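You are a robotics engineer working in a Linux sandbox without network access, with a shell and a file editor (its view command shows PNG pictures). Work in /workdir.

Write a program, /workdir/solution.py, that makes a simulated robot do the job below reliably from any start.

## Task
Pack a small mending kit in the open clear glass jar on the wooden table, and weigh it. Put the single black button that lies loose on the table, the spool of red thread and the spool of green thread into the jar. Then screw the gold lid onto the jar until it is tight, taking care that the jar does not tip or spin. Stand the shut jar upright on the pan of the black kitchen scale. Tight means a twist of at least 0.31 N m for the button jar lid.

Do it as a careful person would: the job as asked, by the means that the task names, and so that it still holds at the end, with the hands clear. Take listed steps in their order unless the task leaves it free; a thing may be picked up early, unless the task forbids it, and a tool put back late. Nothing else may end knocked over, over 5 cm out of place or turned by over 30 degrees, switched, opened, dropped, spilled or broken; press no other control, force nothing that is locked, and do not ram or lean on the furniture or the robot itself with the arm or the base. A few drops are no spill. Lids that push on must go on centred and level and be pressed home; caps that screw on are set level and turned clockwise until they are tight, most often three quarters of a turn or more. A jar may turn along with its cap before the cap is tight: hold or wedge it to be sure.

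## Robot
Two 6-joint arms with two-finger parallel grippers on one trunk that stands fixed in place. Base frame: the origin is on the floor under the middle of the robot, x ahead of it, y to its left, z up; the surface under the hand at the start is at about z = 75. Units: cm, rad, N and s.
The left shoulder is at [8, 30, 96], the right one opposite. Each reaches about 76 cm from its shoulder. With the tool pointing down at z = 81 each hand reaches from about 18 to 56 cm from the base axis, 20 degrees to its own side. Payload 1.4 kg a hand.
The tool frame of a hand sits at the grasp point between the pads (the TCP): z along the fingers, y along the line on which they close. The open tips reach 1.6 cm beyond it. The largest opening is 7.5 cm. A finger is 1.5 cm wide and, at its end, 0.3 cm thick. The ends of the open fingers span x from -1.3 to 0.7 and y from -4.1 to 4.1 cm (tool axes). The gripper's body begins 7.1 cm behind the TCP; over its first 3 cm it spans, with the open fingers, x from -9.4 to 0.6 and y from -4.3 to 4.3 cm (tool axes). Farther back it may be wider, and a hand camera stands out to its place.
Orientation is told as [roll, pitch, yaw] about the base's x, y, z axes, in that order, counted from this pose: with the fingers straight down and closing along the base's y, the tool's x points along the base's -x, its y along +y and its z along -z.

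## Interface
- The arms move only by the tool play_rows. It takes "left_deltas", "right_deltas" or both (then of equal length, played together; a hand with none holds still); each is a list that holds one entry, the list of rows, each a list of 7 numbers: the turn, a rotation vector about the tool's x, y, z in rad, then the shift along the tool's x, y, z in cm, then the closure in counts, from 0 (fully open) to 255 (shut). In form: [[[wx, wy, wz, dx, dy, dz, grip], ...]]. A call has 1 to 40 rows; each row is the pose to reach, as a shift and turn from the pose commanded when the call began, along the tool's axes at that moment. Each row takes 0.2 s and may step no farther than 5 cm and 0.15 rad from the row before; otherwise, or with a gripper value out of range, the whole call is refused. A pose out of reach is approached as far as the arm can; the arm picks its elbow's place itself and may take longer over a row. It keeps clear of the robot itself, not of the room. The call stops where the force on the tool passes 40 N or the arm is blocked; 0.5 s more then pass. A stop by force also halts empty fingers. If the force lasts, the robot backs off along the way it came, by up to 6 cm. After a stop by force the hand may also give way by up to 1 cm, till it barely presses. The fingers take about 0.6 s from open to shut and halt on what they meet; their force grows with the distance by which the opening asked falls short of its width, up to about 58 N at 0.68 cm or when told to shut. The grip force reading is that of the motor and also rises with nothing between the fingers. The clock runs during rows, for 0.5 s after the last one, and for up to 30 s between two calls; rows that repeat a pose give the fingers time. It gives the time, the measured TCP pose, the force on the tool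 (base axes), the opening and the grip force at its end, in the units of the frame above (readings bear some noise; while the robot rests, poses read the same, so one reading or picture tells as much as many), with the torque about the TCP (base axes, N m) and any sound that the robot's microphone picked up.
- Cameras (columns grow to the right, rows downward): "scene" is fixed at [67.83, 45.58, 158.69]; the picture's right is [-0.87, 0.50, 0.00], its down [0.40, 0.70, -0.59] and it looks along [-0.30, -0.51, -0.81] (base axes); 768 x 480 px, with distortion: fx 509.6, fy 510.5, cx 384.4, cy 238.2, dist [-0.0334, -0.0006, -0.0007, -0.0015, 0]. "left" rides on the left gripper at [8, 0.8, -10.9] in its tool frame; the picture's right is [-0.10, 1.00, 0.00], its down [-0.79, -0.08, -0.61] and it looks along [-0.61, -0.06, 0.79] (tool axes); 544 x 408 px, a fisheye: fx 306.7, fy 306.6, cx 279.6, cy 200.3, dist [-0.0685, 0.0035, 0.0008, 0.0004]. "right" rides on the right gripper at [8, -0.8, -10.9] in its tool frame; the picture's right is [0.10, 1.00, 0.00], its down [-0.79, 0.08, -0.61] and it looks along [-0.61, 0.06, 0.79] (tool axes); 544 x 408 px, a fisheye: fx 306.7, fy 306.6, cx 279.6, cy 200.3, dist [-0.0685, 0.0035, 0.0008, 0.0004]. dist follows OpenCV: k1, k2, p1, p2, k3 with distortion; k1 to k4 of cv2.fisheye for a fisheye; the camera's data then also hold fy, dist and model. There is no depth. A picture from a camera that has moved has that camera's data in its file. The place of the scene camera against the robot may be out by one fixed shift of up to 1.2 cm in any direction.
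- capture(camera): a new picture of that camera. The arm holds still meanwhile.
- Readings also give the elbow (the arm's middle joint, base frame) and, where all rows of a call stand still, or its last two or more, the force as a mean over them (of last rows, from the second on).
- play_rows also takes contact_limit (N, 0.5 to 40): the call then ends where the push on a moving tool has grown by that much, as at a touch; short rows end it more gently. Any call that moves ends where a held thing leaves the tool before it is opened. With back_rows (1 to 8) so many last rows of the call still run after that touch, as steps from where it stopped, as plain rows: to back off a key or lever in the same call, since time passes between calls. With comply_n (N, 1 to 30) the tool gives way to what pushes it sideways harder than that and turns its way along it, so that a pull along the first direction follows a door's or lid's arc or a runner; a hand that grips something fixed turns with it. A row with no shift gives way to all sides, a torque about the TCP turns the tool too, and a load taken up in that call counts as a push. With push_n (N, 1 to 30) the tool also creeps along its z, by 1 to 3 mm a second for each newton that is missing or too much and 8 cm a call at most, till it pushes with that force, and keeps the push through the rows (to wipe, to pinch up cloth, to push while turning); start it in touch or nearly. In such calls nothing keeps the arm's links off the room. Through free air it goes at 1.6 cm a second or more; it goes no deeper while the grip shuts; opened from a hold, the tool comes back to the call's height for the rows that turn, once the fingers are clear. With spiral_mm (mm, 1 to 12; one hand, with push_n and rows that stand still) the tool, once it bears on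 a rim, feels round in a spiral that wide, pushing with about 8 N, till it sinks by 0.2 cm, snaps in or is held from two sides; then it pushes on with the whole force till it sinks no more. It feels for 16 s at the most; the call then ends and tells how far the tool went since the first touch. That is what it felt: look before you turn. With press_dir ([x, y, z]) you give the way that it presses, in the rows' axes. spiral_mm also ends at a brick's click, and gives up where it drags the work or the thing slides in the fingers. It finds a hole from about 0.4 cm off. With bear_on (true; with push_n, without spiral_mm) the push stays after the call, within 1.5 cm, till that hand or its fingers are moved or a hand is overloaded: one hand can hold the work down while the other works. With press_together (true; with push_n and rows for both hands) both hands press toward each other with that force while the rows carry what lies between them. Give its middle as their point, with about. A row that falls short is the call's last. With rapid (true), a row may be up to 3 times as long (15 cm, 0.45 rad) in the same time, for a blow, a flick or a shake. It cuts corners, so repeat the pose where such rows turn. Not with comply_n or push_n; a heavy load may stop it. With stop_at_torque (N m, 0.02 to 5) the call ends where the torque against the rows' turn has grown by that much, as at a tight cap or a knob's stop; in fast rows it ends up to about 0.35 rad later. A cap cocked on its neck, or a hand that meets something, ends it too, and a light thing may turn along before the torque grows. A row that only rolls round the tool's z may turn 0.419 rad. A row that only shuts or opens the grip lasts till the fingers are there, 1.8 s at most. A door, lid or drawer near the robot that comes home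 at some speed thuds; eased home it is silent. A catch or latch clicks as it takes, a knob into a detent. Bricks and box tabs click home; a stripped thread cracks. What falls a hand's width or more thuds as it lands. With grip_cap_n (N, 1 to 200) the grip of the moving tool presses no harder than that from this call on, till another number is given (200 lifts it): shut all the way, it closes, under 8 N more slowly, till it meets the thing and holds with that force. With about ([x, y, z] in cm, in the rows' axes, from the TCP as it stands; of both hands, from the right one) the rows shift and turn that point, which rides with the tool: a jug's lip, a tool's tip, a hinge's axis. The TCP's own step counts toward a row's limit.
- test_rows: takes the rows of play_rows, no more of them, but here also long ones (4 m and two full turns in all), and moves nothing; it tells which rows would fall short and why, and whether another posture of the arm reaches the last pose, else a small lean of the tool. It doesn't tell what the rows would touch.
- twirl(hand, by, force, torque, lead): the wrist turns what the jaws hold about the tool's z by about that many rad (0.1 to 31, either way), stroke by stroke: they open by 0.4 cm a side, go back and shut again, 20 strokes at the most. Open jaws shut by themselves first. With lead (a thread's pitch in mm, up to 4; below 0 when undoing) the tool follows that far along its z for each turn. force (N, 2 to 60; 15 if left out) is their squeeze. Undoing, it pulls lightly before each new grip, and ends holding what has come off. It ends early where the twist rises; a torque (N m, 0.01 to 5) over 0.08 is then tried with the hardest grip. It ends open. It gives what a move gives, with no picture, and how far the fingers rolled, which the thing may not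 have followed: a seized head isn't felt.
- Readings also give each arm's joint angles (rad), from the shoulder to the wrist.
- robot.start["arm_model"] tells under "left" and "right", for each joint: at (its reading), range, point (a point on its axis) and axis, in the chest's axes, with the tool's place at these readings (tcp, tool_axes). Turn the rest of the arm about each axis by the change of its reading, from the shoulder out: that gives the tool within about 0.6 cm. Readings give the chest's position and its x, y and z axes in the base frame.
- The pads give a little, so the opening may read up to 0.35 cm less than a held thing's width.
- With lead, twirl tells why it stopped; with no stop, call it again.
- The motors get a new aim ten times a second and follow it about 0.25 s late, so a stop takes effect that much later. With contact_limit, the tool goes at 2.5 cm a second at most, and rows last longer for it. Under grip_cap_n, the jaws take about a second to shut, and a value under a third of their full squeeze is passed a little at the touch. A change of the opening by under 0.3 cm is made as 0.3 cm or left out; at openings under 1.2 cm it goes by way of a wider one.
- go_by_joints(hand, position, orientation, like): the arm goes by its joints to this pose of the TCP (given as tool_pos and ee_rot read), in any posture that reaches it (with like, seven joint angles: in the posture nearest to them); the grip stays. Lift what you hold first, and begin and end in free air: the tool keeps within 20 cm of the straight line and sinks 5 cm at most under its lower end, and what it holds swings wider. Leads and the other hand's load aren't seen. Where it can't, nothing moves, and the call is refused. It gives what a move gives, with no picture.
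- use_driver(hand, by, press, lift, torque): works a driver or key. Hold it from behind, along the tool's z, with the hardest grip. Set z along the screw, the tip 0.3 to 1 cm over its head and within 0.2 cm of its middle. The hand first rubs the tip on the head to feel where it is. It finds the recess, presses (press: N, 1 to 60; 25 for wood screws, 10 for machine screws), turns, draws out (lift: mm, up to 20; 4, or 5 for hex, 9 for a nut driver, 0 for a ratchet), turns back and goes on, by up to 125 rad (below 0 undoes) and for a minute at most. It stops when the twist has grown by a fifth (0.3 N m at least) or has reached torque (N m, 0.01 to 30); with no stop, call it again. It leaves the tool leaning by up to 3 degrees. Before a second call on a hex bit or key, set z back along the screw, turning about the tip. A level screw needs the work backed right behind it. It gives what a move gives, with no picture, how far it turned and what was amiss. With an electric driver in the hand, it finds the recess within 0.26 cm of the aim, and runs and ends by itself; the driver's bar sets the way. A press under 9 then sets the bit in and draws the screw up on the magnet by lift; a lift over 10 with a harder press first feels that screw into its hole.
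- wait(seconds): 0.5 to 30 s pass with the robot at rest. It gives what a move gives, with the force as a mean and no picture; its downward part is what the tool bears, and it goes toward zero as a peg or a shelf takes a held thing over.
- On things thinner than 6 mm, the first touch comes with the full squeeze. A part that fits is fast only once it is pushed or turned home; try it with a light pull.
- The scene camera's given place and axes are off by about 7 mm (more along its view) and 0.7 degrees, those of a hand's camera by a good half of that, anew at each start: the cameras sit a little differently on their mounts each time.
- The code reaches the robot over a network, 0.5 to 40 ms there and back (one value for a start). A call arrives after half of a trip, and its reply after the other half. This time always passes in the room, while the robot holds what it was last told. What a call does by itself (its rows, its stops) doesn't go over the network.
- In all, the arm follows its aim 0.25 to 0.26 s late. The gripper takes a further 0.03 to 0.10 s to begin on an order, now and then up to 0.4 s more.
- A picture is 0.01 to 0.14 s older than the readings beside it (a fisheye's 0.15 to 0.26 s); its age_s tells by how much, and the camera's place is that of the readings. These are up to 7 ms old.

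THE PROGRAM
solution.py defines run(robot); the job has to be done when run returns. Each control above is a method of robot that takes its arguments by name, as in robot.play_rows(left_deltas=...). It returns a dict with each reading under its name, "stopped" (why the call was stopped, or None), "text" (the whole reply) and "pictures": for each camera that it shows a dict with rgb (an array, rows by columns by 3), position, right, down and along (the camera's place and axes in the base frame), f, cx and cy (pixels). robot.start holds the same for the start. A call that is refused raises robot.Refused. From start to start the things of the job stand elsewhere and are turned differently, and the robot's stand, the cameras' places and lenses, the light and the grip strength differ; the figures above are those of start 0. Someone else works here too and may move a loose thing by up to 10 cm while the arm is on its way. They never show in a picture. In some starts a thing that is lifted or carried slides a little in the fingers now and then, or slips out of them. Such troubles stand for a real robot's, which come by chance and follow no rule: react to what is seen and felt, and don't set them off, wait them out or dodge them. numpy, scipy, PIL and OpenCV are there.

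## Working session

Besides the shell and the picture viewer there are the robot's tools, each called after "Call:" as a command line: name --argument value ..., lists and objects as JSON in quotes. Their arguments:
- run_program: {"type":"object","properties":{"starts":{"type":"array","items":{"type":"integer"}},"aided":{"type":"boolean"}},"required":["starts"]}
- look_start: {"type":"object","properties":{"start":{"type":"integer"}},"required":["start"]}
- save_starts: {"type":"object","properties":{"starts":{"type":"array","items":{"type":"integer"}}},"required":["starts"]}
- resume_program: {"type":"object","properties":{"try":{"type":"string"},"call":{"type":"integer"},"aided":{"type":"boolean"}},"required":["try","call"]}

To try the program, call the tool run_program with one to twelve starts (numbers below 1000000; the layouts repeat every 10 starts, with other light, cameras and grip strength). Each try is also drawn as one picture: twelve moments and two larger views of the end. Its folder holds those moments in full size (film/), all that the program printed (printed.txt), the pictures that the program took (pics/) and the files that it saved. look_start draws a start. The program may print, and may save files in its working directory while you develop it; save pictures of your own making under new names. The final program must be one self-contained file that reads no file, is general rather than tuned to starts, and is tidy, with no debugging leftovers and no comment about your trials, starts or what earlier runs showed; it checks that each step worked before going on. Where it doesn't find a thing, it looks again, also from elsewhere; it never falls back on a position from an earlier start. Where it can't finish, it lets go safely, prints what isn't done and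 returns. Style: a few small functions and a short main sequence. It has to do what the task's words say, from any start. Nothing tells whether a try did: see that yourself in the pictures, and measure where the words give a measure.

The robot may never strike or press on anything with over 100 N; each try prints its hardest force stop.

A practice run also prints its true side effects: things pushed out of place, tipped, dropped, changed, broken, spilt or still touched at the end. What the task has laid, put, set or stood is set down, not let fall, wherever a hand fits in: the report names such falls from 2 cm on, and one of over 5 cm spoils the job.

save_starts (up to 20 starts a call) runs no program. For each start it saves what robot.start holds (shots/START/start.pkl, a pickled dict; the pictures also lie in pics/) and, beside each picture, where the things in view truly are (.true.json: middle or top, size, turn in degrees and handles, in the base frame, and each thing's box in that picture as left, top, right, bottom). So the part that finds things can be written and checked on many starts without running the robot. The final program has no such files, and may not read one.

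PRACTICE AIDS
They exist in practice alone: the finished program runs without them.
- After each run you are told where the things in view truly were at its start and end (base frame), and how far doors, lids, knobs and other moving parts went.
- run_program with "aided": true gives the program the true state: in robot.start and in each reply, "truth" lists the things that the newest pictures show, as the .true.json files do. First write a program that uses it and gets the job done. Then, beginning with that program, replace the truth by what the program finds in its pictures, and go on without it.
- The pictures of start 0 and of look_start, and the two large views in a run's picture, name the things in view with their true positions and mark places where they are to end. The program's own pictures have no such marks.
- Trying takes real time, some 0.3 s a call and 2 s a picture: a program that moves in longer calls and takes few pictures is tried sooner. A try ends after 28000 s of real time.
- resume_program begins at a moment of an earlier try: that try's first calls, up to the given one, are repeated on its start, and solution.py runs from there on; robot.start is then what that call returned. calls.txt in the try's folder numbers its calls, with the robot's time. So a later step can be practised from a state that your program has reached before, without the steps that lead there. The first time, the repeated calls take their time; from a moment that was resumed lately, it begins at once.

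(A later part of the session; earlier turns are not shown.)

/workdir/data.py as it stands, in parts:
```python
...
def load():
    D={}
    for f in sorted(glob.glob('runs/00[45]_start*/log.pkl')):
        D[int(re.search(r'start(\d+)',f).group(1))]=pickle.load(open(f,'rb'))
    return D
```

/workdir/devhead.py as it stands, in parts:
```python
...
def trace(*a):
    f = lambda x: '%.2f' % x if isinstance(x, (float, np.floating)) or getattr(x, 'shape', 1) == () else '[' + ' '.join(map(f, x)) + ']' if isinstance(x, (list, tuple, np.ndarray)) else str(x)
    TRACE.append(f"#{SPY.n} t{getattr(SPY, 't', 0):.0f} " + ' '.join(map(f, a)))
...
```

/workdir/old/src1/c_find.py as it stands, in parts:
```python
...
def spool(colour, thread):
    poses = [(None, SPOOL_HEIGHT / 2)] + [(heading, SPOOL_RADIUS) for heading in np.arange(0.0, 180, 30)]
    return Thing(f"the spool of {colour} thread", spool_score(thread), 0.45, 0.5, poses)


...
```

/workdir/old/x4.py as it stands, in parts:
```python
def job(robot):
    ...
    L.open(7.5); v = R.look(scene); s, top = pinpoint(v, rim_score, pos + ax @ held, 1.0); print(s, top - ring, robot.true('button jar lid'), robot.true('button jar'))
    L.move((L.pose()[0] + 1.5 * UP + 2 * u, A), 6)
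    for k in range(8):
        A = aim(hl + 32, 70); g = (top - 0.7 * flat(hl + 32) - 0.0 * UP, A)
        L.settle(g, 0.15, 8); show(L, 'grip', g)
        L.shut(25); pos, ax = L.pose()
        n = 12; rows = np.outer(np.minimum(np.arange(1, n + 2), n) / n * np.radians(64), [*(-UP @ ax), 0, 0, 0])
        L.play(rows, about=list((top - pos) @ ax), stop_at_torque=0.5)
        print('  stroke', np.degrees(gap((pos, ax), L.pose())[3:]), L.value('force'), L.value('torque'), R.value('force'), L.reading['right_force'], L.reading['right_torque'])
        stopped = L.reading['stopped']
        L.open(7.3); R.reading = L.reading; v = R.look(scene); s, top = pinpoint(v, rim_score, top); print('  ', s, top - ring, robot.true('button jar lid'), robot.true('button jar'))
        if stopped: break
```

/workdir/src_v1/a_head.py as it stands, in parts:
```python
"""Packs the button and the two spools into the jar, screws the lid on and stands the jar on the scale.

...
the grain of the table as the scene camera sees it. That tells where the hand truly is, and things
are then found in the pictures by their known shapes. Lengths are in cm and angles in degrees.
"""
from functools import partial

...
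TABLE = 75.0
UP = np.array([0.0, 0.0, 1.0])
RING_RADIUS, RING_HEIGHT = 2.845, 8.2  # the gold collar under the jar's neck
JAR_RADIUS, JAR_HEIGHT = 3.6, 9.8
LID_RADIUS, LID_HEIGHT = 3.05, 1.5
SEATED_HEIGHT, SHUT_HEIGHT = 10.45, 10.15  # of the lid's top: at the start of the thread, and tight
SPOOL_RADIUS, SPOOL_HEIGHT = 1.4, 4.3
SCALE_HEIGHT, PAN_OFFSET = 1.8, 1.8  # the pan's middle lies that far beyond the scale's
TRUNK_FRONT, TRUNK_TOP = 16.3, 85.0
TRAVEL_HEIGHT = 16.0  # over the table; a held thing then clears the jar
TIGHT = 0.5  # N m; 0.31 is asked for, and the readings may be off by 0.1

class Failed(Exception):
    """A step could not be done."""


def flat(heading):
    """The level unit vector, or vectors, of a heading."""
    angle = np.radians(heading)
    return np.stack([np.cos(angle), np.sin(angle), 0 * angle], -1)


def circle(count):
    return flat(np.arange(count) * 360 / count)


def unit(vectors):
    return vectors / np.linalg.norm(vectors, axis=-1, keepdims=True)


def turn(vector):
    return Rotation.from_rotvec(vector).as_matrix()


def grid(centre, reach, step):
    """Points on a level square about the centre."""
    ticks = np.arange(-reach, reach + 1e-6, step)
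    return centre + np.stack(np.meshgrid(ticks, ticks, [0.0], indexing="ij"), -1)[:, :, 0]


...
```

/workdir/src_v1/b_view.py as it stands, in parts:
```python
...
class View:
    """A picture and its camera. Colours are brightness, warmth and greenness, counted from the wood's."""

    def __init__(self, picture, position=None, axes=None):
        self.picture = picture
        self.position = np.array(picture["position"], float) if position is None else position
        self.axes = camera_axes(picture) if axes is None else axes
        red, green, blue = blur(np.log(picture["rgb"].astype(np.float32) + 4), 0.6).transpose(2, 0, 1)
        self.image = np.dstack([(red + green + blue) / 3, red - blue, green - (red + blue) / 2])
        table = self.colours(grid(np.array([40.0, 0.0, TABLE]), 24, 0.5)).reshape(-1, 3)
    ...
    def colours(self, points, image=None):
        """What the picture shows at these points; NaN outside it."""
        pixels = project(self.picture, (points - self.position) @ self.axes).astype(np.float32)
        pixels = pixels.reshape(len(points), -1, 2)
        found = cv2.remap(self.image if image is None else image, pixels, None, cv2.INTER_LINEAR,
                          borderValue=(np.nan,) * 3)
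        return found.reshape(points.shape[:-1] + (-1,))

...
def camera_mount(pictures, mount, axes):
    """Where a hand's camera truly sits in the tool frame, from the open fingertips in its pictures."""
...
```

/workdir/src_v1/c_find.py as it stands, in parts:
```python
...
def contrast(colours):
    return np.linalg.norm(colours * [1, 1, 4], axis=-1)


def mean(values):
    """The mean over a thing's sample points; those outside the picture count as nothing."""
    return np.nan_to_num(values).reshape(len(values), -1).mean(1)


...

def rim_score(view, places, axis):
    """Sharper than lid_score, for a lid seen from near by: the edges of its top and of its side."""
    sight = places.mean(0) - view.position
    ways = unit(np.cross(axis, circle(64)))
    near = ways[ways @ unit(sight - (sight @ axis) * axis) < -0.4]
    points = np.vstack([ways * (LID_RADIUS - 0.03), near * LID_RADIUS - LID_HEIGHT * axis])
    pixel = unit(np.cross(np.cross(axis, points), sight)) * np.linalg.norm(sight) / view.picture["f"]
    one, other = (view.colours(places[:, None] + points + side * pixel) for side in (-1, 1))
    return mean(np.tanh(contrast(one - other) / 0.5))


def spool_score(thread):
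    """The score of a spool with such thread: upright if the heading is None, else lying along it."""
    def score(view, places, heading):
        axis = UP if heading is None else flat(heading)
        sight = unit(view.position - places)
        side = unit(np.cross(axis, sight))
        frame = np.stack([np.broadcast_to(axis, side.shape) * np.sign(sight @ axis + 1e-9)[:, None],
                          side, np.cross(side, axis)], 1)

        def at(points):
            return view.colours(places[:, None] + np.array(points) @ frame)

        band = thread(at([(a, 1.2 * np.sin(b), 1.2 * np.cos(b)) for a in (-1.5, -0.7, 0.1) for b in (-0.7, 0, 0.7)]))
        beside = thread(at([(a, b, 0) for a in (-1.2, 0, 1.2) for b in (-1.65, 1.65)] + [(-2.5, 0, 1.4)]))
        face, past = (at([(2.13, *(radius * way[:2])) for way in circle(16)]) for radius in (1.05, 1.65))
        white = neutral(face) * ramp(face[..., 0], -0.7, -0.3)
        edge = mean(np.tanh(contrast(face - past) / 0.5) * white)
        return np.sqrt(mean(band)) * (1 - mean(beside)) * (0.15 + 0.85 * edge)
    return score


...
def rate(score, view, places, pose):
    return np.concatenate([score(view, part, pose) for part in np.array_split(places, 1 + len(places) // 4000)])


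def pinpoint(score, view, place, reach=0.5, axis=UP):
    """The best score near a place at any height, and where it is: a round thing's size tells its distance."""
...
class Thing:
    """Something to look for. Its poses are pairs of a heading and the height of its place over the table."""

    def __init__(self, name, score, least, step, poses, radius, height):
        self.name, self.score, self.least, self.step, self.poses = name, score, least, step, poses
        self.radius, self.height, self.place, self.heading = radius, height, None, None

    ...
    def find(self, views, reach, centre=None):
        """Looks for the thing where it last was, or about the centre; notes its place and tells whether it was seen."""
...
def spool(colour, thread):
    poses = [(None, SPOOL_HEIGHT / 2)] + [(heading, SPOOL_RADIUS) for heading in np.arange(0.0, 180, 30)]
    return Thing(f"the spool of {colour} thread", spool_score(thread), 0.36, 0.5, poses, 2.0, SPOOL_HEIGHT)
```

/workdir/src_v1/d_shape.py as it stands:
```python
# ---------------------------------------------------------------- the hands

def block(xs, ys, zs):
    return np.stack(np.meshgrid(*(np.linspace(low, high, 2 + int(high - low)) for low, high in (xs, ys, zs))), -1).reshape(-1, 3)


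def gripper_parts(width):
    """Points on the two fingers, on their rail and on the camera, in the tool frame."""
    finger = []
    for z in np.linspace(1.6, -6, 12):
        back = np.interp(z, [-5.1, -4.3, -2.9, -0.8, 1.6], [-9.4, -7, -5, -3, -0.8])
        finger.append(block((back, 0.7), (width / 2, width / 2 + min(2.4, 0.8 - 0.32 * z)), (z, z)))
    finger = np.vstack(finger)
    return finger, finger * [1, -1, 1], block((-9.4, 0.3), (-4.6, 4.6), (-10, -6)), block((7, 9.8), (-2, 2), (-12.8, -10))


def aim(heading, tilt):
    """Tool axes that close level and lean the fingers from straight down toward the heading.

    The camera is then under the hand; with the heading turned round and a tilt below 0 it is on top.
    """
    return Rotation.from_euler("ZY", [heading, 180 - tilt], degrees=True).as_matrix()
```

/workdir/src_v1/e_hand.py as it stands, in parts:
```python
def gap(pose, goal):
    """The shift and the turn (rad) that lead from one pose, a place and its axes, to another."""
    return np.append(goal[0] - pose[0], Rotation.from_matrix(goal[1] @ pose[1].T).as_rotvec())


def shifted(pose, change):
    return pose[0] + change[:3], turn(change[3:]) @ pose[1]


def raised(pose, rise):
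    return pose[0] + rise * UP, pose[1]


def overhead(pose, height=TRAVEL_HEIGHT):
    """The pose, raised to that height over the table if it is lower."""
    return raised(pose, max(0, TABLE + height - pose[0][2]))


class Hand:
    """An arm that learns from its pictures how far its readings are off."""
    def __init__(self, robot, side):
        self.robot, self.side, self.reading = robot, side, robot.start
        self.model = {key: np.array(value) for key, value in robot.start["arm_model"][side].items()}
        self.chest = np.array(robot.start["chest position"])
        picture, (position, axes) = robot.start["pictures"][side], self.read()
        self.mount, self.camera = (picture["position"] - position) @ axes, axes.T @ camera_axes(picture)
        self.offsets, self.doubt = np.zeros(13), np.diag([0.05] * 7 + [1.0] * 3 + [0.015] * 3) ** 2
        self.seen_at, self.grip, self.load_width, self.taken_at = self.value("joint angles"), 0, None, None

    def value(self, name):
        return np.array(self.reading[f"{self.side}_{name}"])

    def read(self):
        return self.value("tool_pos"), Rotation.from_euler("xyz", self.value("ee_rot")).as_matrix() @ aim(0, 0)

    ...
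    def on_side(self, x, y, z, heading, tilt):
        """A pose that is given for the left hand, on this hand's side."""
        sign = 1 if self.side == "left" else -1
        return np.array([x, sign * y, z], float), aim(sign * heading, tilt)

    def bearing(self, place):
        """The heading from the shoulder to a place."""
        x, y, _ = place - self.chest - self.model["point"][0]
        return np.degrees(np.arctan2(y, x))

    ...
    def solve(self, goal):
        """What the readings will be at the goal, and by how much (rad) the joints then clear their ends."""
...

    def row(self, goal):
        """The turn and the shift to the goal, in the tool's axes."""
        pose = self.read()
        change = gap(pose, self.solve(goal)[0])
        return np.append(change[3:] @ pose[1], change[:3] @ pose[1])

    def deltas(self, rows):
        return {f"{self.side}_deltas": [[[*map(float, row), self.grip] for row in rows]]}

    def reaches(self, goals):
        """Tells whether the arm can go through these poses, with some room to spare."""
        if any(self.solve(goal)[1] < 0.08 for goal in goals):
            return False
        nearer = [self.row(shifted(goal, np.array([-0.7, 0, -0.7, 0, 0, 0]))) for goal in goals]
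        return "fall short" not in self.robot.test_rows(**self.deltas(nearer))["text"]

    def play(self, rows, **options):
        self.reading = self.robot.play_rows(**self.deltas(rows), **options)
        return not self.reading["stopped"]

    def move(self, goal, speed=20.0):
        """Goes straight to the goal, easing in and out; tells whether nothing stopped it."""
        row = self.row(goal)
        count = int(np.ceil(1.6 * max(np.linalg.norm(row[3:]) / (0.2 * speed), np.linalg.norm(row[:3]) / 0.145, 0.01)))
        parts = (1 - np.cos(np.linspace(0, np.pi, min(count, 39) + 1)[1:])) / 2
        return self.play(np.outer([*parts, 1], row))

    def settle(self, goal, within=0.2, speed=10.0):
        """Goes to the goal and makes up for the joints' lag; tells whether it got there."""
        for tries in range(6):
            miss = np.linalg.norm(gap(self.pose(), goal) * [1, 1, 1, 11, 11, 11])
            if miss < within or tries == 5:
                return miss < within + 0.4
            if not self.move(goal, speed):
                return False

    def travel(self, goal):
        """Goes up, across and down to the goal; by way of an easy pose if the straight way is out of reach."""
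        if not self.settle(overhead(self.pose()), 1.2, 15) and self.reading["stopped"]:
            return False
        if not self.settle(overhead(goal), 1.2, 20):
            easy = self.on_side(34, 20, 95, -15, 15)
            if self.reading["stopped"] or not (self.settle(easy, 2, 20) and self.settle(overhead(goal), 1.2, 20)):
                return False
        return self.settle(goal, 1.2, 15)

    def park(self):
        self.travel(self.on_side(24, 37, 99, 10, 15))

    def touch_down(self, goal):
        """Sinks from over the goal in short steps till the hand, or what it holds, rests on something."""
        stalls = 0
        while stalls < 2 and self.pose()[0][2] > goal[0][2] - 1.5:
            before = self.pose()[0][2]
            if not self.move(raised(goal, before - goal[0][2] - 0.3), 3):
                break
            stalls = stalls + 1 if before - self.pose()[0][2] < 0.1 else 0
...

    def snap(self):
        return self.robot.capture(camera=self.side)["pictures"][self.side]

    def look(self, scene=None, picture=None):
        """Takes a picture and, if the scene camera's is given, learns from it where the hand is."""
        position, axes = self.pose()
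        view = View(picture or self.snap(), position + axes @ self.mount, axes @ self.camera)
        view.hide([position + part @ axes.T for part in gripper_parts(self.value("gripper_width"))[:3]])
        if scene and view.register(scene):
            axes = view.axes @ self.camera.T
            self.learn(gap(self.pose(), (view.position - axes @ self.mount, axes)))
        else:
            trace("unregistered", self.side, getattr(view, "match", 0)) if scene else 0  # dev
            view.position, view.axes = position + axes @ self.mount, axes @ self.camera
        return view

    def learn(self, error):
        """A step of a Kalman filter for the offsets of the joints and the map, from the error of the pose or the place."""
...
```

```bash
cd /workdir && python3 - <<'E'
import re
def sub(f,a,b,n=1):
    s=open(f).read(); assert a in s,(f,a); open(f,'w').write(s.replace(a,b,n))
sub('src/a_head.py','''    """A step could not be done."""
''','''    """A step went wrong. Every step can be begun again from where it broke off."""


def expect(condition, complaint):
    if not condition:
        raise Failed(complaint)
''')
sub('src/a_head.py','''TIGHT = 0.5 ''','''TRIES = 7
TIGHT = 0.5 ''')
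s=open('src/c_find.py').read()
a=s.index('def rim_score'); b=s.index('def spool_score')
s=s[:a]+'''def rim_score(view, places, axis):
    """Sharper than lid_score, for a lid seen from near by: the edges of its top and of its side."""
    sight = places.mean(0) - view.position
    level = sight - (sight @ axis) * axis
    ways = unit(np.cross(axis, circle(64)))
    away = ways @ unit(level) + LID_RADIUS / np.linalg.norm(level)
    arcs = np.vstack([ways[(away < 0) | (sight @ axis < -2)] * (LID_RADIUS - 0.03),
                      ways[away < 0] * LID_RADIUS - LID_HEIGHT * axis])
    ends = ways[(away < 0) != np.roll(away < 0, 1)] * LID_RADIUS
    sides = np.vstack([ends - depth * axis for depth in np.linspace(0.2, LID_HEIGHT - 0.2, 7)])
    along = np.vstack([np.cross(axis, arcs), np.broadcast_to(axis, sides.shape)])
    pixel = unit(np.cross(along, sight)) * np.linalg.norm(sight) / view.picture["f"]
    one, other = (view.colours(places[:, None] + np.vstack([arcs, sides]) + side * pixel) for side in (-1, 1))
    return mean(np.tanh(contrast(one - other) / 0.5))


'''+s[b:]
s=s.replace('spool_score(thread), 0.36,','spool_score(thread), 0.45,')
open('src/c_find.py','w').write(s)

s=open('src/e_hand.py').read()
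s=s.replace('''def overhead(pose''','''def backed(pose, distance):
    return pose[0] - distance * pose[1][:, 2], pose[1]


def overhead(pose''')
s=s.replace('''        self.seen_at, self.grip, self.load_width, self.taken_at = self.value("joint angles"), 0, None, None
''','''        self.seen_at, self.grip = self.value("joint angles"), 0
        self.load = self.held = self.taken_at = None  # a thing, its place in the tool frame, the pose of the grasp
''')
a=s.index('    def row(self'); b=s.index('    def deltas')
s=s[:a]+'''    def row(self, goal, start=None):
        """The turn and the shift to the goal, in the tool's axes."""
        pose = self.read() if start is None else self.solve(start)[0]
        change = gap(pose, self.solve(goal)[0])
        return np.append(change[3:] @ pose[1], change[:3] @ pose[1])

'''+s[b:]
a=s.index('    def play(self'); b=s.index('    def snap')
s=s[:a]+'''    def play(self, rows, **options):
        self.reading = self.robot.play_rows(**self.deltas(rows), **options)
        expect(not self.reading["stopped"], f"the {self.side} hand stopped ({self.reading['stopped']})")

    def move(self, goal, speed=20.0, start=None):
        """Goes straight to the goal, easing in and out.

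        From a given start it goes by dead reckoning, so that no force builds up against what it touches.
        """
        row = self.row(goal, start)
        count = int(np.ceil(1.6 * max(np.linalg.norm(row[3:]) / (0.2 * speed), np.linalg.norm(row[:3]) / 0.145, 0.01)))
        parts = (1 - np.cos(np.linspace(0, np.pi, min(count, 39) + 1)[1:])) / 2
        self.play(np.outer([*parts, 1], row))

    def miss(self, goal):
        return np.linalg.norm(gap(self.pose(), goal) * [1, 1, 1, 11, 11, 11])

    def settle(self, goal, within=0.25, speed=10.0):
        """Goes to the goal and makes up for the joints' lag."""
        for _ in range(5):
            if self.miss(goal) > within:
                self.move(goal, speed)
        expect(self.miss(goal) < within + 0.6, f"the {self.side} hand fell short of its goal")

    def travel(self, goal):
        """Goes up, across and down to the goal; by way of an easy pose if the straight way is out of reach."""
        if np.linalg.norm(gap(self.pose(), goal)[:2]) > 3:
            self.move(overhead(self.pose()), 15)
            self.move(overhead(goal))
            if self.miss(overhead(goal)) > 4:
                self.move(self.on_side(34, 20, 95, -15, 15))
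                self.move(overhead(goal))
        self.settle(goal, 1.2, 15)

    def park(self):
        self.travel(self.on_side(24, 37, 99, 10, 15))

    def touch_down(self, height):
        """Sinks in short steps till the hand, or what it holds, rests on something; the TCP's height is then about this."""
        stalls = 0
        while stalls < (2 if self.pose()[0][2] < height + 0.5 else 6):
            before = self.pose()
            expect(before[0][2] > height - 1.5, "there is nothing under the hand")
            self.move(raised(before, -0.3), 3)
            stalls = stalls + 1 if before[0][2] - self.pose()[0][2] < 0.1 else 0
        trace("touch", self.side, self.pose()[0][2] - height, stalls, self.value("force"))  # dev
        expect(self.pose()[0][2] < height + 1.2, "something is in the hand's way")

    def open(self, width=7.5):
        self.grip, self.load = int(np.clip(255 * (1 - width / 7.5), 0, 255)), None
        self.play(np.zeros((3, 6)))

    def let_go(self, width=7.5):
        self.open(width)
        self.move(backed(self.pose(), 6), 8)

    def shut(self, thing, force=200):
        self.grip, self.load = 255, thing
        self.play(np.zeros((6, 6)), grip_cap_n=force)
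        trace("shut", self.side, self.value("gripper_width"), self.value("finger_force"))  # dev
        position, axes = self.taken_at = self.pose()
        self.held = (thing.place - position) @ axes
        if not self.holds():
            self.let_go(thing.width + 1.5)
            raise Failed(f"the fingers missed {thing.name}")

    def holds(self):
        return self.load is not None and -0.7 < self.value("gripper_width") - self.load.width < 0.4

    def load_place(self):
        position, axes = self.pose()
        return position + axes @ self.held

    def bringing(self, place, axes):
        """The pose with these axes in which the held thing is at that place."""
        return place - axes @ self.held, axes

'''+s[s.index('    def look(self'):]
s=s.replace('View(picture or self.snap(), position','View(picture or self.robot.capture(camera=self.side)["pictures"][self.side], position')
s=s.replace('''        view = View(picture or self.robot.capture(camera=self.side)["pictures"][self.side], position''','''        picture = picture or self.robot.capture(camera=self.side)["pictures"][self.side]
        view = View(picture, position''')
open('src/e_hand.py','w').write(s)

sub('src/c_find.py','''    def __init__(self, name, score, least, step, poses, radius, height):
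        self.name, self.score, self.least, self.step, self.poses = name, score, least, step, poses
        self.radius, self.height, self.place, self.heading = radius, height, None, None''','''    def __init__(self, name, score, least, step, poses, width, height):
        self.name, self.score, self.least, self.step, self.poses = name, score, least, step, poses
        self.width, self.height, self.place, self.heading = width, height, None, None''')
sub('src/c_find.py','0.5, poses, 2.0, SPOOL_HEIGHT)','0.5, poses, 2 * SPOOL_RADIUS, SPOOL_HEIGHT)')
E
cat > src/f_desk.py <<'E'

# ---------------------------------------------------------------- the table

class Desk:
    """The robot and the things of the job, with what is known of their places."""

    def __init__(self, robot):
        self.robot, self.left, self.right = robot, Hand(robot, "left"), Hand(robot, "right")
        self.button = Thing("the button", button_score, 0.38, 0.35, [(None, 0.35)], 2.2, 0.4)
        self.red, self.green = spool("red", red_thread), spool("green", green_thread)
        self.jar = Thing("the jar", ring_score, 0.25, 0.25, [(None, RING_HEIGHT)], 2 * JAR_RADIUS, JAR_HEIGHT)
        self.lid = Thing("the lid", lid_score, 0.28, 0.35, [(None, LID_HEIGHT - 0.05)], 2 * LID_RADIUS, LID_HEIGHT)
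        self.shut_jar = Thing("the shut jar", lid_score, 0.28, 0.35,
                              [(None, SHUT_HEIGHT), (None, SHUT_HEIGHT + SCALE_HEIGHT)], 2 * LID_RADIUS, SHUT_HEIGHT)
        self.scale = Thing("the scale", scale_score, 0.42, 1.2,
                           [(heading, SCALE_HEIGHT) for heading in np.arange(0.0, 360, 15)], 22.0, SCALE_HEIGHT)
        self.loose, self.scene, self.turned = [self.button, self.red, self.green, self.jar, self.lid], None, 0

    def picture(self):
        return View(self.robot.capture(camera="scene")["pictures"]["scene"])

    def tour(self, hand):
        """The hand's views from two places that overlook its side of the table."""
        views = []
        for pose in ((28, 13, 96, -10, -6), (48, 14, 95, -20, 18)):
            hand.travel(hand.on_side(*pose))
            hand.play(np.zeros((1, 6)))
            views.append(hand.look(self.scene))
        return views

    def survey(self):
        """Maps the table, finds out how the hands' cameras sit, and looks for everything."""
        self.left.park()
        self.right.park()
        self.scene, views = self.picture(), []
        for hand in (self.left, self.right):
            self.left.park()
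            views += self.tour(hand)
            pictures = [self.robot.start["pictures"][hand.side]] + [view.picture for view in views[-2:]]
            hand.mount = camera_mount(pictures, hand.mount, hand.camera)
            hand.look(self.scene, views[-1].picture)
        for thing in self.loose:
            if not thing.find(views + [self.scene], 32, np.array([40.0, -6.0])):
                expect(self.search(thing), f"{thing.name} is not to be seen")

    def search(self, thing):
        """Looks all over the table for a thing, with the scene camera and the empty hands."""
        views = []
        if self.right.load is self.jar:
            self.right.let_go()
        for hand, other in ((self.right, self.left), (self.left, self.right)):
            other.park()
            if hand is self.right or not hand.holds():
                views += self.tour(hand)
                hand.park()
        return thing.find(views + [self.picture()], 42, np.array([50.0, -4.0]))

    def confirm(self, thing, view):
        """Makes sure that a thing is still about where it was; if not, finds it and fails."""
        before = thing.place
        expect(thing.find([view], 2.5) or thing.find([view], 12) or self.search(thing), f"{thing.name} is not to be seen")
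        expect(np.linalg.norm((thing.place - before)[:2]) < 2, f"{thing.name} keeps moving")

    def track(self, view, but):
        """Follows the things that stand in the way, in case they have been moved."""
        for thing in self.loose:
            if thing.height > 2 and thing not in (but, self.right.load):
                thing.find([view], 1.5) or thing.find([view], 11)

    def clearance(self, pose, width, but):
        """How far the gripper in this pose keeps from the trunk, the other hand and the things on the table."""
        points = pose[0] + np.vstack(gripper_parts(width)) @ pose[1].T
        posts = [(thing.place, thing.width / 2 + (0.3 if thing.heading is None else 1.2), thing.height)
                 for thing in self.loose if thing not in (but, self.right.load, self.left.load)]
        if self.right.load is self.jar:
            position, axes = self.right.pose()
            posts += [(position, 4.5, 10), (position - 10 * axes[:, 2], 5, 25), (position + axes @ self.right.mount, 2, 22)]
        gaps = [np.maximum(np.linalg.norm((points - place)[:, :2], axis=1) - radius, points[:, 2] - TABLE - height)
                for place, radius, height in posts]
        return np.min(gaps + [np.maximum(points[:, 0] - TRUNK_FRONT, points[:, 2] - TRUNK_TOP)])

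    def choose(self, hand, options, width, but):
        """Of options, each a cost and the poses of a way down, the cheapest that is clear and within reach."""
        rooms = [min(self.clearance(pose, width, but) for pose in poses) for _, poses in options]
        rated = [(cost + 2 * max(0, 2 - room), poses) for (cost, poses), room in zip(options, rooms) if room > 0]
        for cost, poses in sorted(rated, key=lambda entry: entry[0]):
            if hand.reaches([overhead(poses[0]), *poses]):
                trace("choose", cost, lean(poses[-1][1]))  # dev
                return poses
        raise Failed(f"there is no room to get at {but.name}")

E
cat >> src/d_shape.py <<'E'

def lean(axes):
    """The heading and the tilt of tool axes that close level."""
    heading = np.arctan2(-axes[0, 1], axes[1, 1])
    return np.degrees([heading, np.arctan2(axes[:2, 2] @ [np.cos(heading), np.sin(heading)], -axes[2, 2])])

E
cat > src/g_job.py <<'E'

# ---------------------------------------------------------------- picking up

def grasp_of(desk, thing):
    """How a thing is taken: opening, force, tilts (the best first), rise and depth.

    The point that lies by the rise over the thing's place goes that deep along the tool's z.
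    """
    if thing is desk.lid:
        return 7.5, 45, [45], -0.35, 0.95
    if thing is desk.shut_jar:
        return 7.5, 200, [70], -0.45, 0.0
    if thing is desk.button:
        return 4.2, 25, [15, 25, 5, 35, -5, -15, 45], 0.0, 1.3
    if thing.heading is None:
        return 4.8, 25, [20, 10, 30, 0, -10, 40], 1.15, 1.3
    return 4.8, 25, [0, 10, -10, 20], 0.0, 0.9


def behind_trunk(hand, pose):
    """How far the hand's camera is behind the trunk's front, which then hides part of the table."""
    return max(0, TRUNK_FRONT - (pose[0] + pose[1] @ hand.mount)[0])


def plan_pick(desk, hand, thing):
    """The poses from which to look at a thing and in which to grasp it."""
    opening, _, tilts, rise, depth = grasp_of(desk, thing)
    options = []
    for swing in range(-110, 111, 10):
        heading = hand.bearing(thing.place) + swing
        if thing.heading is not None and abs((heading - thing.heading + 90) % 180 - 90) > 5:
            continue
        for tilt in tilts:
            grasp = backed((thing.place + rise * UP, aim(heading, tilt)), depth)
            for slant in {min(tilt, 20), min(tilt, 45)}:
                view = thing.place + max(8, 13 - thing.height) * UP, aim(heading, slant)
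                view = view[0] + behind_trunk(hand, view) * flat(0), view[1]
                options.append((abs(swing) / 70 + abs(tilt - tilts[0]) / 30 + max(0, slant - 20) / 20, [view, grasp]))
    return desk.choose(hand, options, opening, thing)


def sight_lid(hand, grasp, place):
    """Corrects a hand that leans too far to see the table, by its view of the lid, from short of the grasp."""
    hand.settle(raised(backed(grasp, 2), 1.5), 0.4)
    score, seen = pinpoint(rim_score, hand.look(), place, 1.4)
    trace("sight", score, place - seen)  # dev
    expect(score > 0.25, "the lid is not where it was")
    hand.learn(place - seen)


def pick(desk, hand, thing):
    """Comes over a thing, finds it again and lifts it."""
    opening, force, *_ = grasp_of(desk, thing)
    hand.travel(plan_pick(desk, hand, thing)[0])
    hand.open()
    view = hand.look(desk.scene)
    desk.track(view, thing)
    desk.confirm(thing, view)
    if thing.score is lid_score:
        thing.place = np.append(pinpoint(rim_score, view, thing.place, 0.4)[1][:2], thing.place[2])
    grasp, before = plan_pick(desk, hand, thing)[1], thing.place
    if thing.score is lid_score:
        hand.settle(raised(grasp, 5), 1)
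        sight_lid(hand, grasp, thing.place)
    else:
        hand.open(opening)
        hand.settle(raised(grasp, 3), 0.3)
        if not behind_trunk(hand, grasp):
            expect(thing.find([hand.look(desk.scene)], 1), f"{thing.name} is not where it was")
            grasp = grasp[0] + (thing.place - before), grasp[1]
    if thing is desk.button:
        hand.settle(raised(grasp, 0.7), speed=6)
        hand.touch_down(grasp[0][2])
    else:
        hand.settle(grasp, speed=6)
    hand.shut(thing, force)
    hand.move(raised(hand.pose(), 2), 6)


# ---------------------------------------------------------------- filling the jar

def plan_release(desk, hand):
    """The poses from which to look at the jar and in which the held thing is in its mouth, the fingers just clear."""
    jar, options, held, tilt = desk.jar, [], hand.held, lean(hand.taken_at[1])[1]
    if hand.load.heading is not None:  # a lying spool goes in end first
        held, tilt = held - flat(lean(hand.taken_at[1])[0]) @ hand.taken_at[1], tilt + 60
    for swing in range(-60, 61, 20):
        heading = hand.bearing(jar.place) + swing
        for other in tilt + np.arange(-20, 41, 10):
            axes = aim(heading, other)
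            height = TABLE + JAR_HEIGHT + 0.4 - (gripper_parts(3)[0] @ axes[2]).min()
            release = np.append((jar.place - axes @ held)[:2], height), axes
            view = overhead((jar.place - 2 * flat(heading), aim(heading, np.clip(other, 10, 22))))
            options.append((abs(swing) / 70 + abs(other - tilt) / 15, [view, release]))
    return desk.choose(hand, options, 4, jar)


def seen_in_jar(desk, thing, view):
    jar = desk.jar.place
    if thing is desk.button:
        return rate(button_score, view, grid(jar + (0.8 - RING_HEIGHT) * UP, 2.4, 0.15).reshape(-1, 3), None).max() > 0.2
    greenness = view.colours(jar + block((-2.5, 2.5), (-2.5, 2.5), (-7.5, 0))[None])[..., 2]
    trace("greenness", np.nanpercentile(greenness, [1, 3, 50, 97, 99]))  # dev
    return mean(greenness < -0.12 if thing is desk.red else greenness > 0.18)[0] > 0.02


def put_in(desk, thing):
    hand = desk.right
    if not hand.holds():
        if hand.load:
            hand.open()
            expect(desk.search(thing), f"{thing.name} fell and is not to be seen")
            if np.linalg.norm((thing.place - desk.jar.place)[:2]) < JAR_RADIUS:
                return desk.loose.remove(thing)
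        pick(desk, hand, thing)
    above = plan_release(desk, hand)[0]
    hand.travel(above)
    desk.confirm(desk.jar, hand.look(desk.scene))
    release, before = plan_release(desk, hand)[1], desk.jar.place
    hand.settle(raised(release, 4), 0.3)
    if thing.heading is None:
        score, place = pinpoint(ring_score, hand.look(desk.scene), before, 0.5)
        trace("mouth", score, place - before)  # dev
        expect(score > desk.jar.least, "the jar is not where it was")
        release = release[0] + (place - before) * [1, 1, 0], release[1]
    hand.settle(release, speed=5)
    expect(hand.holds(), f"{thing.name} fell out of the fingers")
    hand.open(thing.width + 1)
    hand.move(raised(release, 4), 10)
    hand.move(raised(above, 2))
    hand.open()
    seen = seen_in_jar(desk, thing, hand.look(desk.scene))
    trace("inside", thing.name, seen)  # dev
    if not seen and desk.search(thing):
        expect(np.linalg.norm((thing.place - desk.jar.place)[:2]) < JAR_RADIUS + 0.5, f"{thing.name} missed the jar")
    desk.loose.remove(thing)


# ---------------------------------------------------------------- shutting the jar

def side_grip(hand, ring, short=0.7, rise=0.0):
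    """The pose that holds the jar from the side, low and with the camera on top, so that the lid stays free."""
    heading = hand.bearing(ring) + 70
    return ring - short * flat(heading) + (rise - 3) * UP, aim(heading + 180, -53)


def facing(desk):
    """The heading in which the left hand faces the right one across the jar."""
    return desk.right.bearing(desk.jar.place) - 110


def sight_ring(desk):
    score, place = pinpoint(ring_score, desk.right.look(desk.scene), desk.jar.place)
    trace("ring", score, place)  # dev
    expect(score > desk.jar.least, "the jar is not where it was")
    desk.jar.place = place


def hold_jar(desk):
    """Takes hold of the jar, and moves it if both hands can't work well where it stands."""
    hand, jar = desk.right, desk.jar
    hand.open()
    hand.travel(side_grip(hand, jar.place, 5, TRAVEL_HEIGHT - 5))
    desk.confirm(jar, hand.look(desk.scene))
    hand.settle(side_grip(hand, jar.place, 7, 1), 0.5)
    for short, within in ((5, 0.3), (3, 0.2), (0.7, 0.2)):
        sight_ring(desk)
        hand.settle(side_grip(hand, jar.place, short), within, 5)
    hand.shut(jar)
    spots = jar.place * UP + block((35, 46), (-11, 5), (0, 0))
    if desk.left.load is None:
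        spots = spots[np.linalg.norm((spots - desk.lid.place)[:, :2], axis=1) > 11]
    spot = spots[np.linalg.norm(spots - jar.place, axis=1).argmin()]
    if np.linalg.norm(spot - jar.place) > 2.5:
        goal = side_grip(hand, spot)
        hand.settle(raised(hand.pose(), 2.2), 0.5, 5)
        hand.settle(raised(goal, 2.2), 0.5, 8)
        hand.settle(raised(goal, 0.7), speed=4)
        hand.touch_down(goal[0][2])
        jar.place = hand.load_place()
        hand.open()
        hand.settle(side_grip(hand, jar.place))
        hand.shut(jar)
    sight_ring(desk)
    hand.held = (jar.place - hand.pose()[0]) @ hand.pose()[1]


def see_lid(desk, expected, pitches, reach):
    """Looks at the lid over the held jar: its score, the middle of its top, and how far its far edge is raised."""
    desk.right.reading = desk.left.reading
    view, hinge = desk.right.look(), flat(facing(desk) - 90)

    def fits(place, pitches, reach):
        return [(*pinpoint(rim_score, view, place, reach, turn(np.radians(pitch) * hinge) @ UP), pitch) for pitch in pitches]

    _, place, pitch = max(fits(expected, pitches, reach), key=lambda fit: fit[0])
    fit = max(fits(place, pitch + np.arange(-3, 4), 0.2), key=lambda fit: fit[0])
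    trace("lid", fit[0], (fit[1] - desk.right.load_place()) @ aim(facing(desk), 180) - (SEATED_HEIGHT - RING_HEIGHT) * UP, fit[2])  # dev
    return fit


def seat_of(desk):
    return desk.right.load_place() + (SEATED_HEIGHT - RING_HEIGHT) * UP


def lid_is_seated(desk):
    score, place, pitch = see_lid(desk, seat_of(desk), (-6, 0, 6), 0.9)
    offset, desk.shut_jar.place = place - seat_of(desk), place
    return score > 0.35 and np.linalg.norm(offset[:2]) < 0.35 and offset[2] < 0.35 and abs(pitch) < 4


def take_jar_and_lid(desk):
    """Gets the jar into the right hand and the lid into the left; the lid first if it lies near the jar."""
    left, right = desk.left, desk.right
    if left.load and not left.holds():
        left.let_go()
        expect(desk.search(desk.lid), "the lid fell and is not to be seen")
    if not left.holds() and desk.lid.place[1] < desk.jar.place[1] + 10:
        if right.load:
            right.let_go()
        right.park()
        pick(desk, left, desk.lid)
    if not right.holds():
        if left.holds():
            left.travel(left.on_side(36, 25, 88, -25, 45))
        hold_jar(desk)
    if not left.holds():
        pick(desk, left, desk.lid)


def set_lid(desk):
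    """Hooks the lid's near edge over the neck, so that it centres itself, and lowers it level."""
    take_jar_and_lid(desk)
    left, heading, tilt = desk.left, facing(desk), 45

    def pose(rise, forward, pitch):
        return left.bringing(seat_of(desk) + rise * UP + forward * flat(heading), aim(heading, tilt + pitch))

    left.settle(overhead(left.pose(), 13.5), 1)
    left.settle(pose(3.2, -4, 6), 1, 12)
    for _ in range(4):
        for rise, reach in ((2.8, 1.2), (2.1, 0.4)):
            left.settle(pose(rise, -0.9, 12), speed=5)
            score, place, pitch = see_lid(desk, left.load_place(), (0, 6, 12, 18), reach)
            expect(score > 0.35 and left.holds(), "the lid is not to be seen in the fingers")
            position, axes = left.pose()
            left.held, tilt = (place - position) @ axes, lean(axes)[1] - pitch
        way = [pose(*step) for step in ((0.65, -0.9, 12), (0.45, 0.1, 10), (0.3, 0.45, 7), (-0.1, 0.3, 1), (-0.4, 0.2, -1))]
        hover = left.pose()
        for start, goal in zip([hover] + way, way):
            left.move(goal, 2, start)
        if lid_is_seated(desk):
            left.open()
            if lid_is_seated(desk):
                return desk.loose.remove(desk.lid)
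            left.load, desk.lid.place = desk.lid, desk.shut_jar.place
            left.shut(desk.lid, 45)
        left.move(raised(hover, 0.7), 4, way[-1])
    raise Failed("the lid does not go onto the neck")


def screw(desk):
    """Turns the lid clockwise, stroke by stroke, till the twist between the two hands is enough."""
    left, lid = desk.left, desk.shut_jar

    def grip(swing):
        return lid.place - (0.45 + (28 - swing) / 150) * UP, aim(facing(desk) + swing, 70)

    def twist():
        return (left.reading["left_torque"][2] - left.reading["right_torque"][2]) / 2

    def stroke():
        left.settle(grip(28), speed=8)
        idle, swing = twist(), 28
        left.shut(lid)
        while swing > -26:
            step = 8 if twist() - idle < 0.25 else 4
            left.move(grip(swing - step), 8, grip(swing))
            swing, desk.turned = swing - step, desk.turned + step
            trace("twist", desk.turned, idle, left.reading["left_torque"][2], left.reading["right_torque"][2], left.value("force"))  # dev
            expect(left.holds(), "the fingers slid off the lid")
            if twist() - idle > TIGHT:
                left.play(np.zeros((2, 6)))
                if twist() - idle > TIGHT - 0.05:
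                    return True
        return False

    left.open()
    sight_lid(left, grip(0), lid.place)
    tight = False
    while not tight:
        expect(desk.turned < 800, "the lid does not get tight")
        tight = stroke()
        left.open()
        score, place, _ = see_lid(desk, lid.place, (0,), 0.6)
        expect(score > 0.35 and desk.right.holds(), "the jar has moved in the fingers")
        lid.place = place
    expect(desk.turned > 120, "the lid jammed on its thread")
    left.settle(grip(28), speed=8)
    left.shut(lid)


# ---------------------------------------------------------------- weighing

def pan_of(desk):
    """The middle of the scale's pan, as it is seen now."""
    scale, view = desk.scale, desk.picture()
    if scale.place is None or not (scale.find([view], 2.4) or scale.find([view], 12)):
        expect(scale.find([view], 25, np.array([62.0, 5.0])) or desk.search(scale), "the scale is not to be seen")
    return scale.place + PAN_OFFSET * flat(scale.heading)


def weigh(desk):
    hand, jar = desk.left, desk.shut_jar
    if desk.right.load:
        desk.right.let_go()
    desk.right.park()
    desk.loose = []
    if not hand.holds():
        if hand.load:
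            hand.let_go()
            expect(desk.search(jar), "the jar fell and is not to be seen upright")
        pick(desk, hand, jar)
    pan = pan_of(desk)
    heading, distance = hand.bearing(pan), np.linalg.norm((pan - hand.shoulder)[:2])
    goal = hand.bringing(pan - np.clip(distance - 67, 0, 2.5) * flat(heading) + SHUT_HEIGHT * UP, aim(heading, 70))
    hand.settle(overhead(hand.pose(), goal[0][2] - TABLE + 1.5), 0.5, 5)
    hand.move(raised(goal, 2), 10)
    expect(np.linalg.norm(pan_of(desk) - pan) < 1.5, "the scale keeps moving")
    hand.settle(raised(goal, 1), 0.8, 5)
    hand.touch_down(goal[0][2])
    expect(hand.holds(), "the jar fell out of the fingers")
    jar.place = hand.load_place()
    hand.let_go()
    hand.move(shifted(hand.pose(), np.append(5 * UP - 14 * flat(heading), [0, 0, 0])), 12)
    hand.park()
    expect(jar.find([desk.picture()], 3) or desk.search(jar), "the jar is not to be seen upright")
    expect(np.linalg.norm((jar.place - pan)[:2]) < 4.5, "the jar is off the pan")


def withdraw(desk):
    """Sets down what a hand still carries, where it was taken from, and gets both hands clear."""
    for hand in (desk.left, desk.right):
        with suppress(Failed, desk.robot.Refused):
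            if hand.holds() and hand.miss(hand.taken_at) > 2:
                hand.travel(raised(hand.taken_at, 1))
                hand.touch_down(hand.taken_at[0][2])
        with suppress(Failed, desk.robot.Refused):
            if hand.load:
                hand.let_go()
            hand.park()


def attempt(robot, step):
    """Tries a step till it works; gives the reason if it never does."""
    for _ in range(TRIES):
        try:
            step()
            return None
        except (Failed, robot.Refused) as error:
            reason = str(error)
            trace("FAILED", reason)  # dev
    return reason


def run(robot):
    desk = Desk(robot)
    steps = [("find the things", desk.survey),
             *((f"put {thing.name} into the jar", partial(put_in, desk, thing)) for thing in (desk.button, desk.red, desk.green)),
             ("set the lid on the jar", partial(set_lid, desk)),
             ("screw it tight", partial(screw, desk)),
             ("stand the jar on the scale", partial(weigh, desk))]
    for index, (_, step) in enumerate(steps):
        trace("STEP", steps[index][0])  # dev
        reason = attempt(robot, step)
        if reason:
            print(f"Stopped: {reason}. Not done: {'; '.join(name for name, _ in steps[index:])}.")
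            break
    withdraw(desk)
E
python3 - <<'E'
def sub(f,a,b,n=1):
    s=open(f).read(); assert a in s,(f,a); open(f,'w').write(s.replace(a,b,n))
sub('/workdir/src/a_head.py','from functools import partial','from contextlib import suppress\nfrom functools import partial')
sub('/workdir/src/e_hand.py','''        self.chest = np.array(robot.start["chest position"])
''','''        self.chest = np.array(robot.start["chest position"])
        self.shoulder = self.chest + self.model["point"][0]
''')
sub('/workdir/src/e_hand.py','place - self.chest - self.model["point"][0]','place - self.shoulder')
E
./mk.sh x0.py && python3 -c "
exec(open('solution.py').read())
print(lean(aim(30,45)), lean(aim(250,-53)), aim(30,180))"; python3 -m pyflakes solution.py 2>/dev/null | head
```

```text
1096 solution.py
[30. 45.] [-110.  -53.] [[ 0.87 -0.5   0.  ]
 [ 0.5   0.87  0.  ]
 [ 0.    0.    1.  ]]
```

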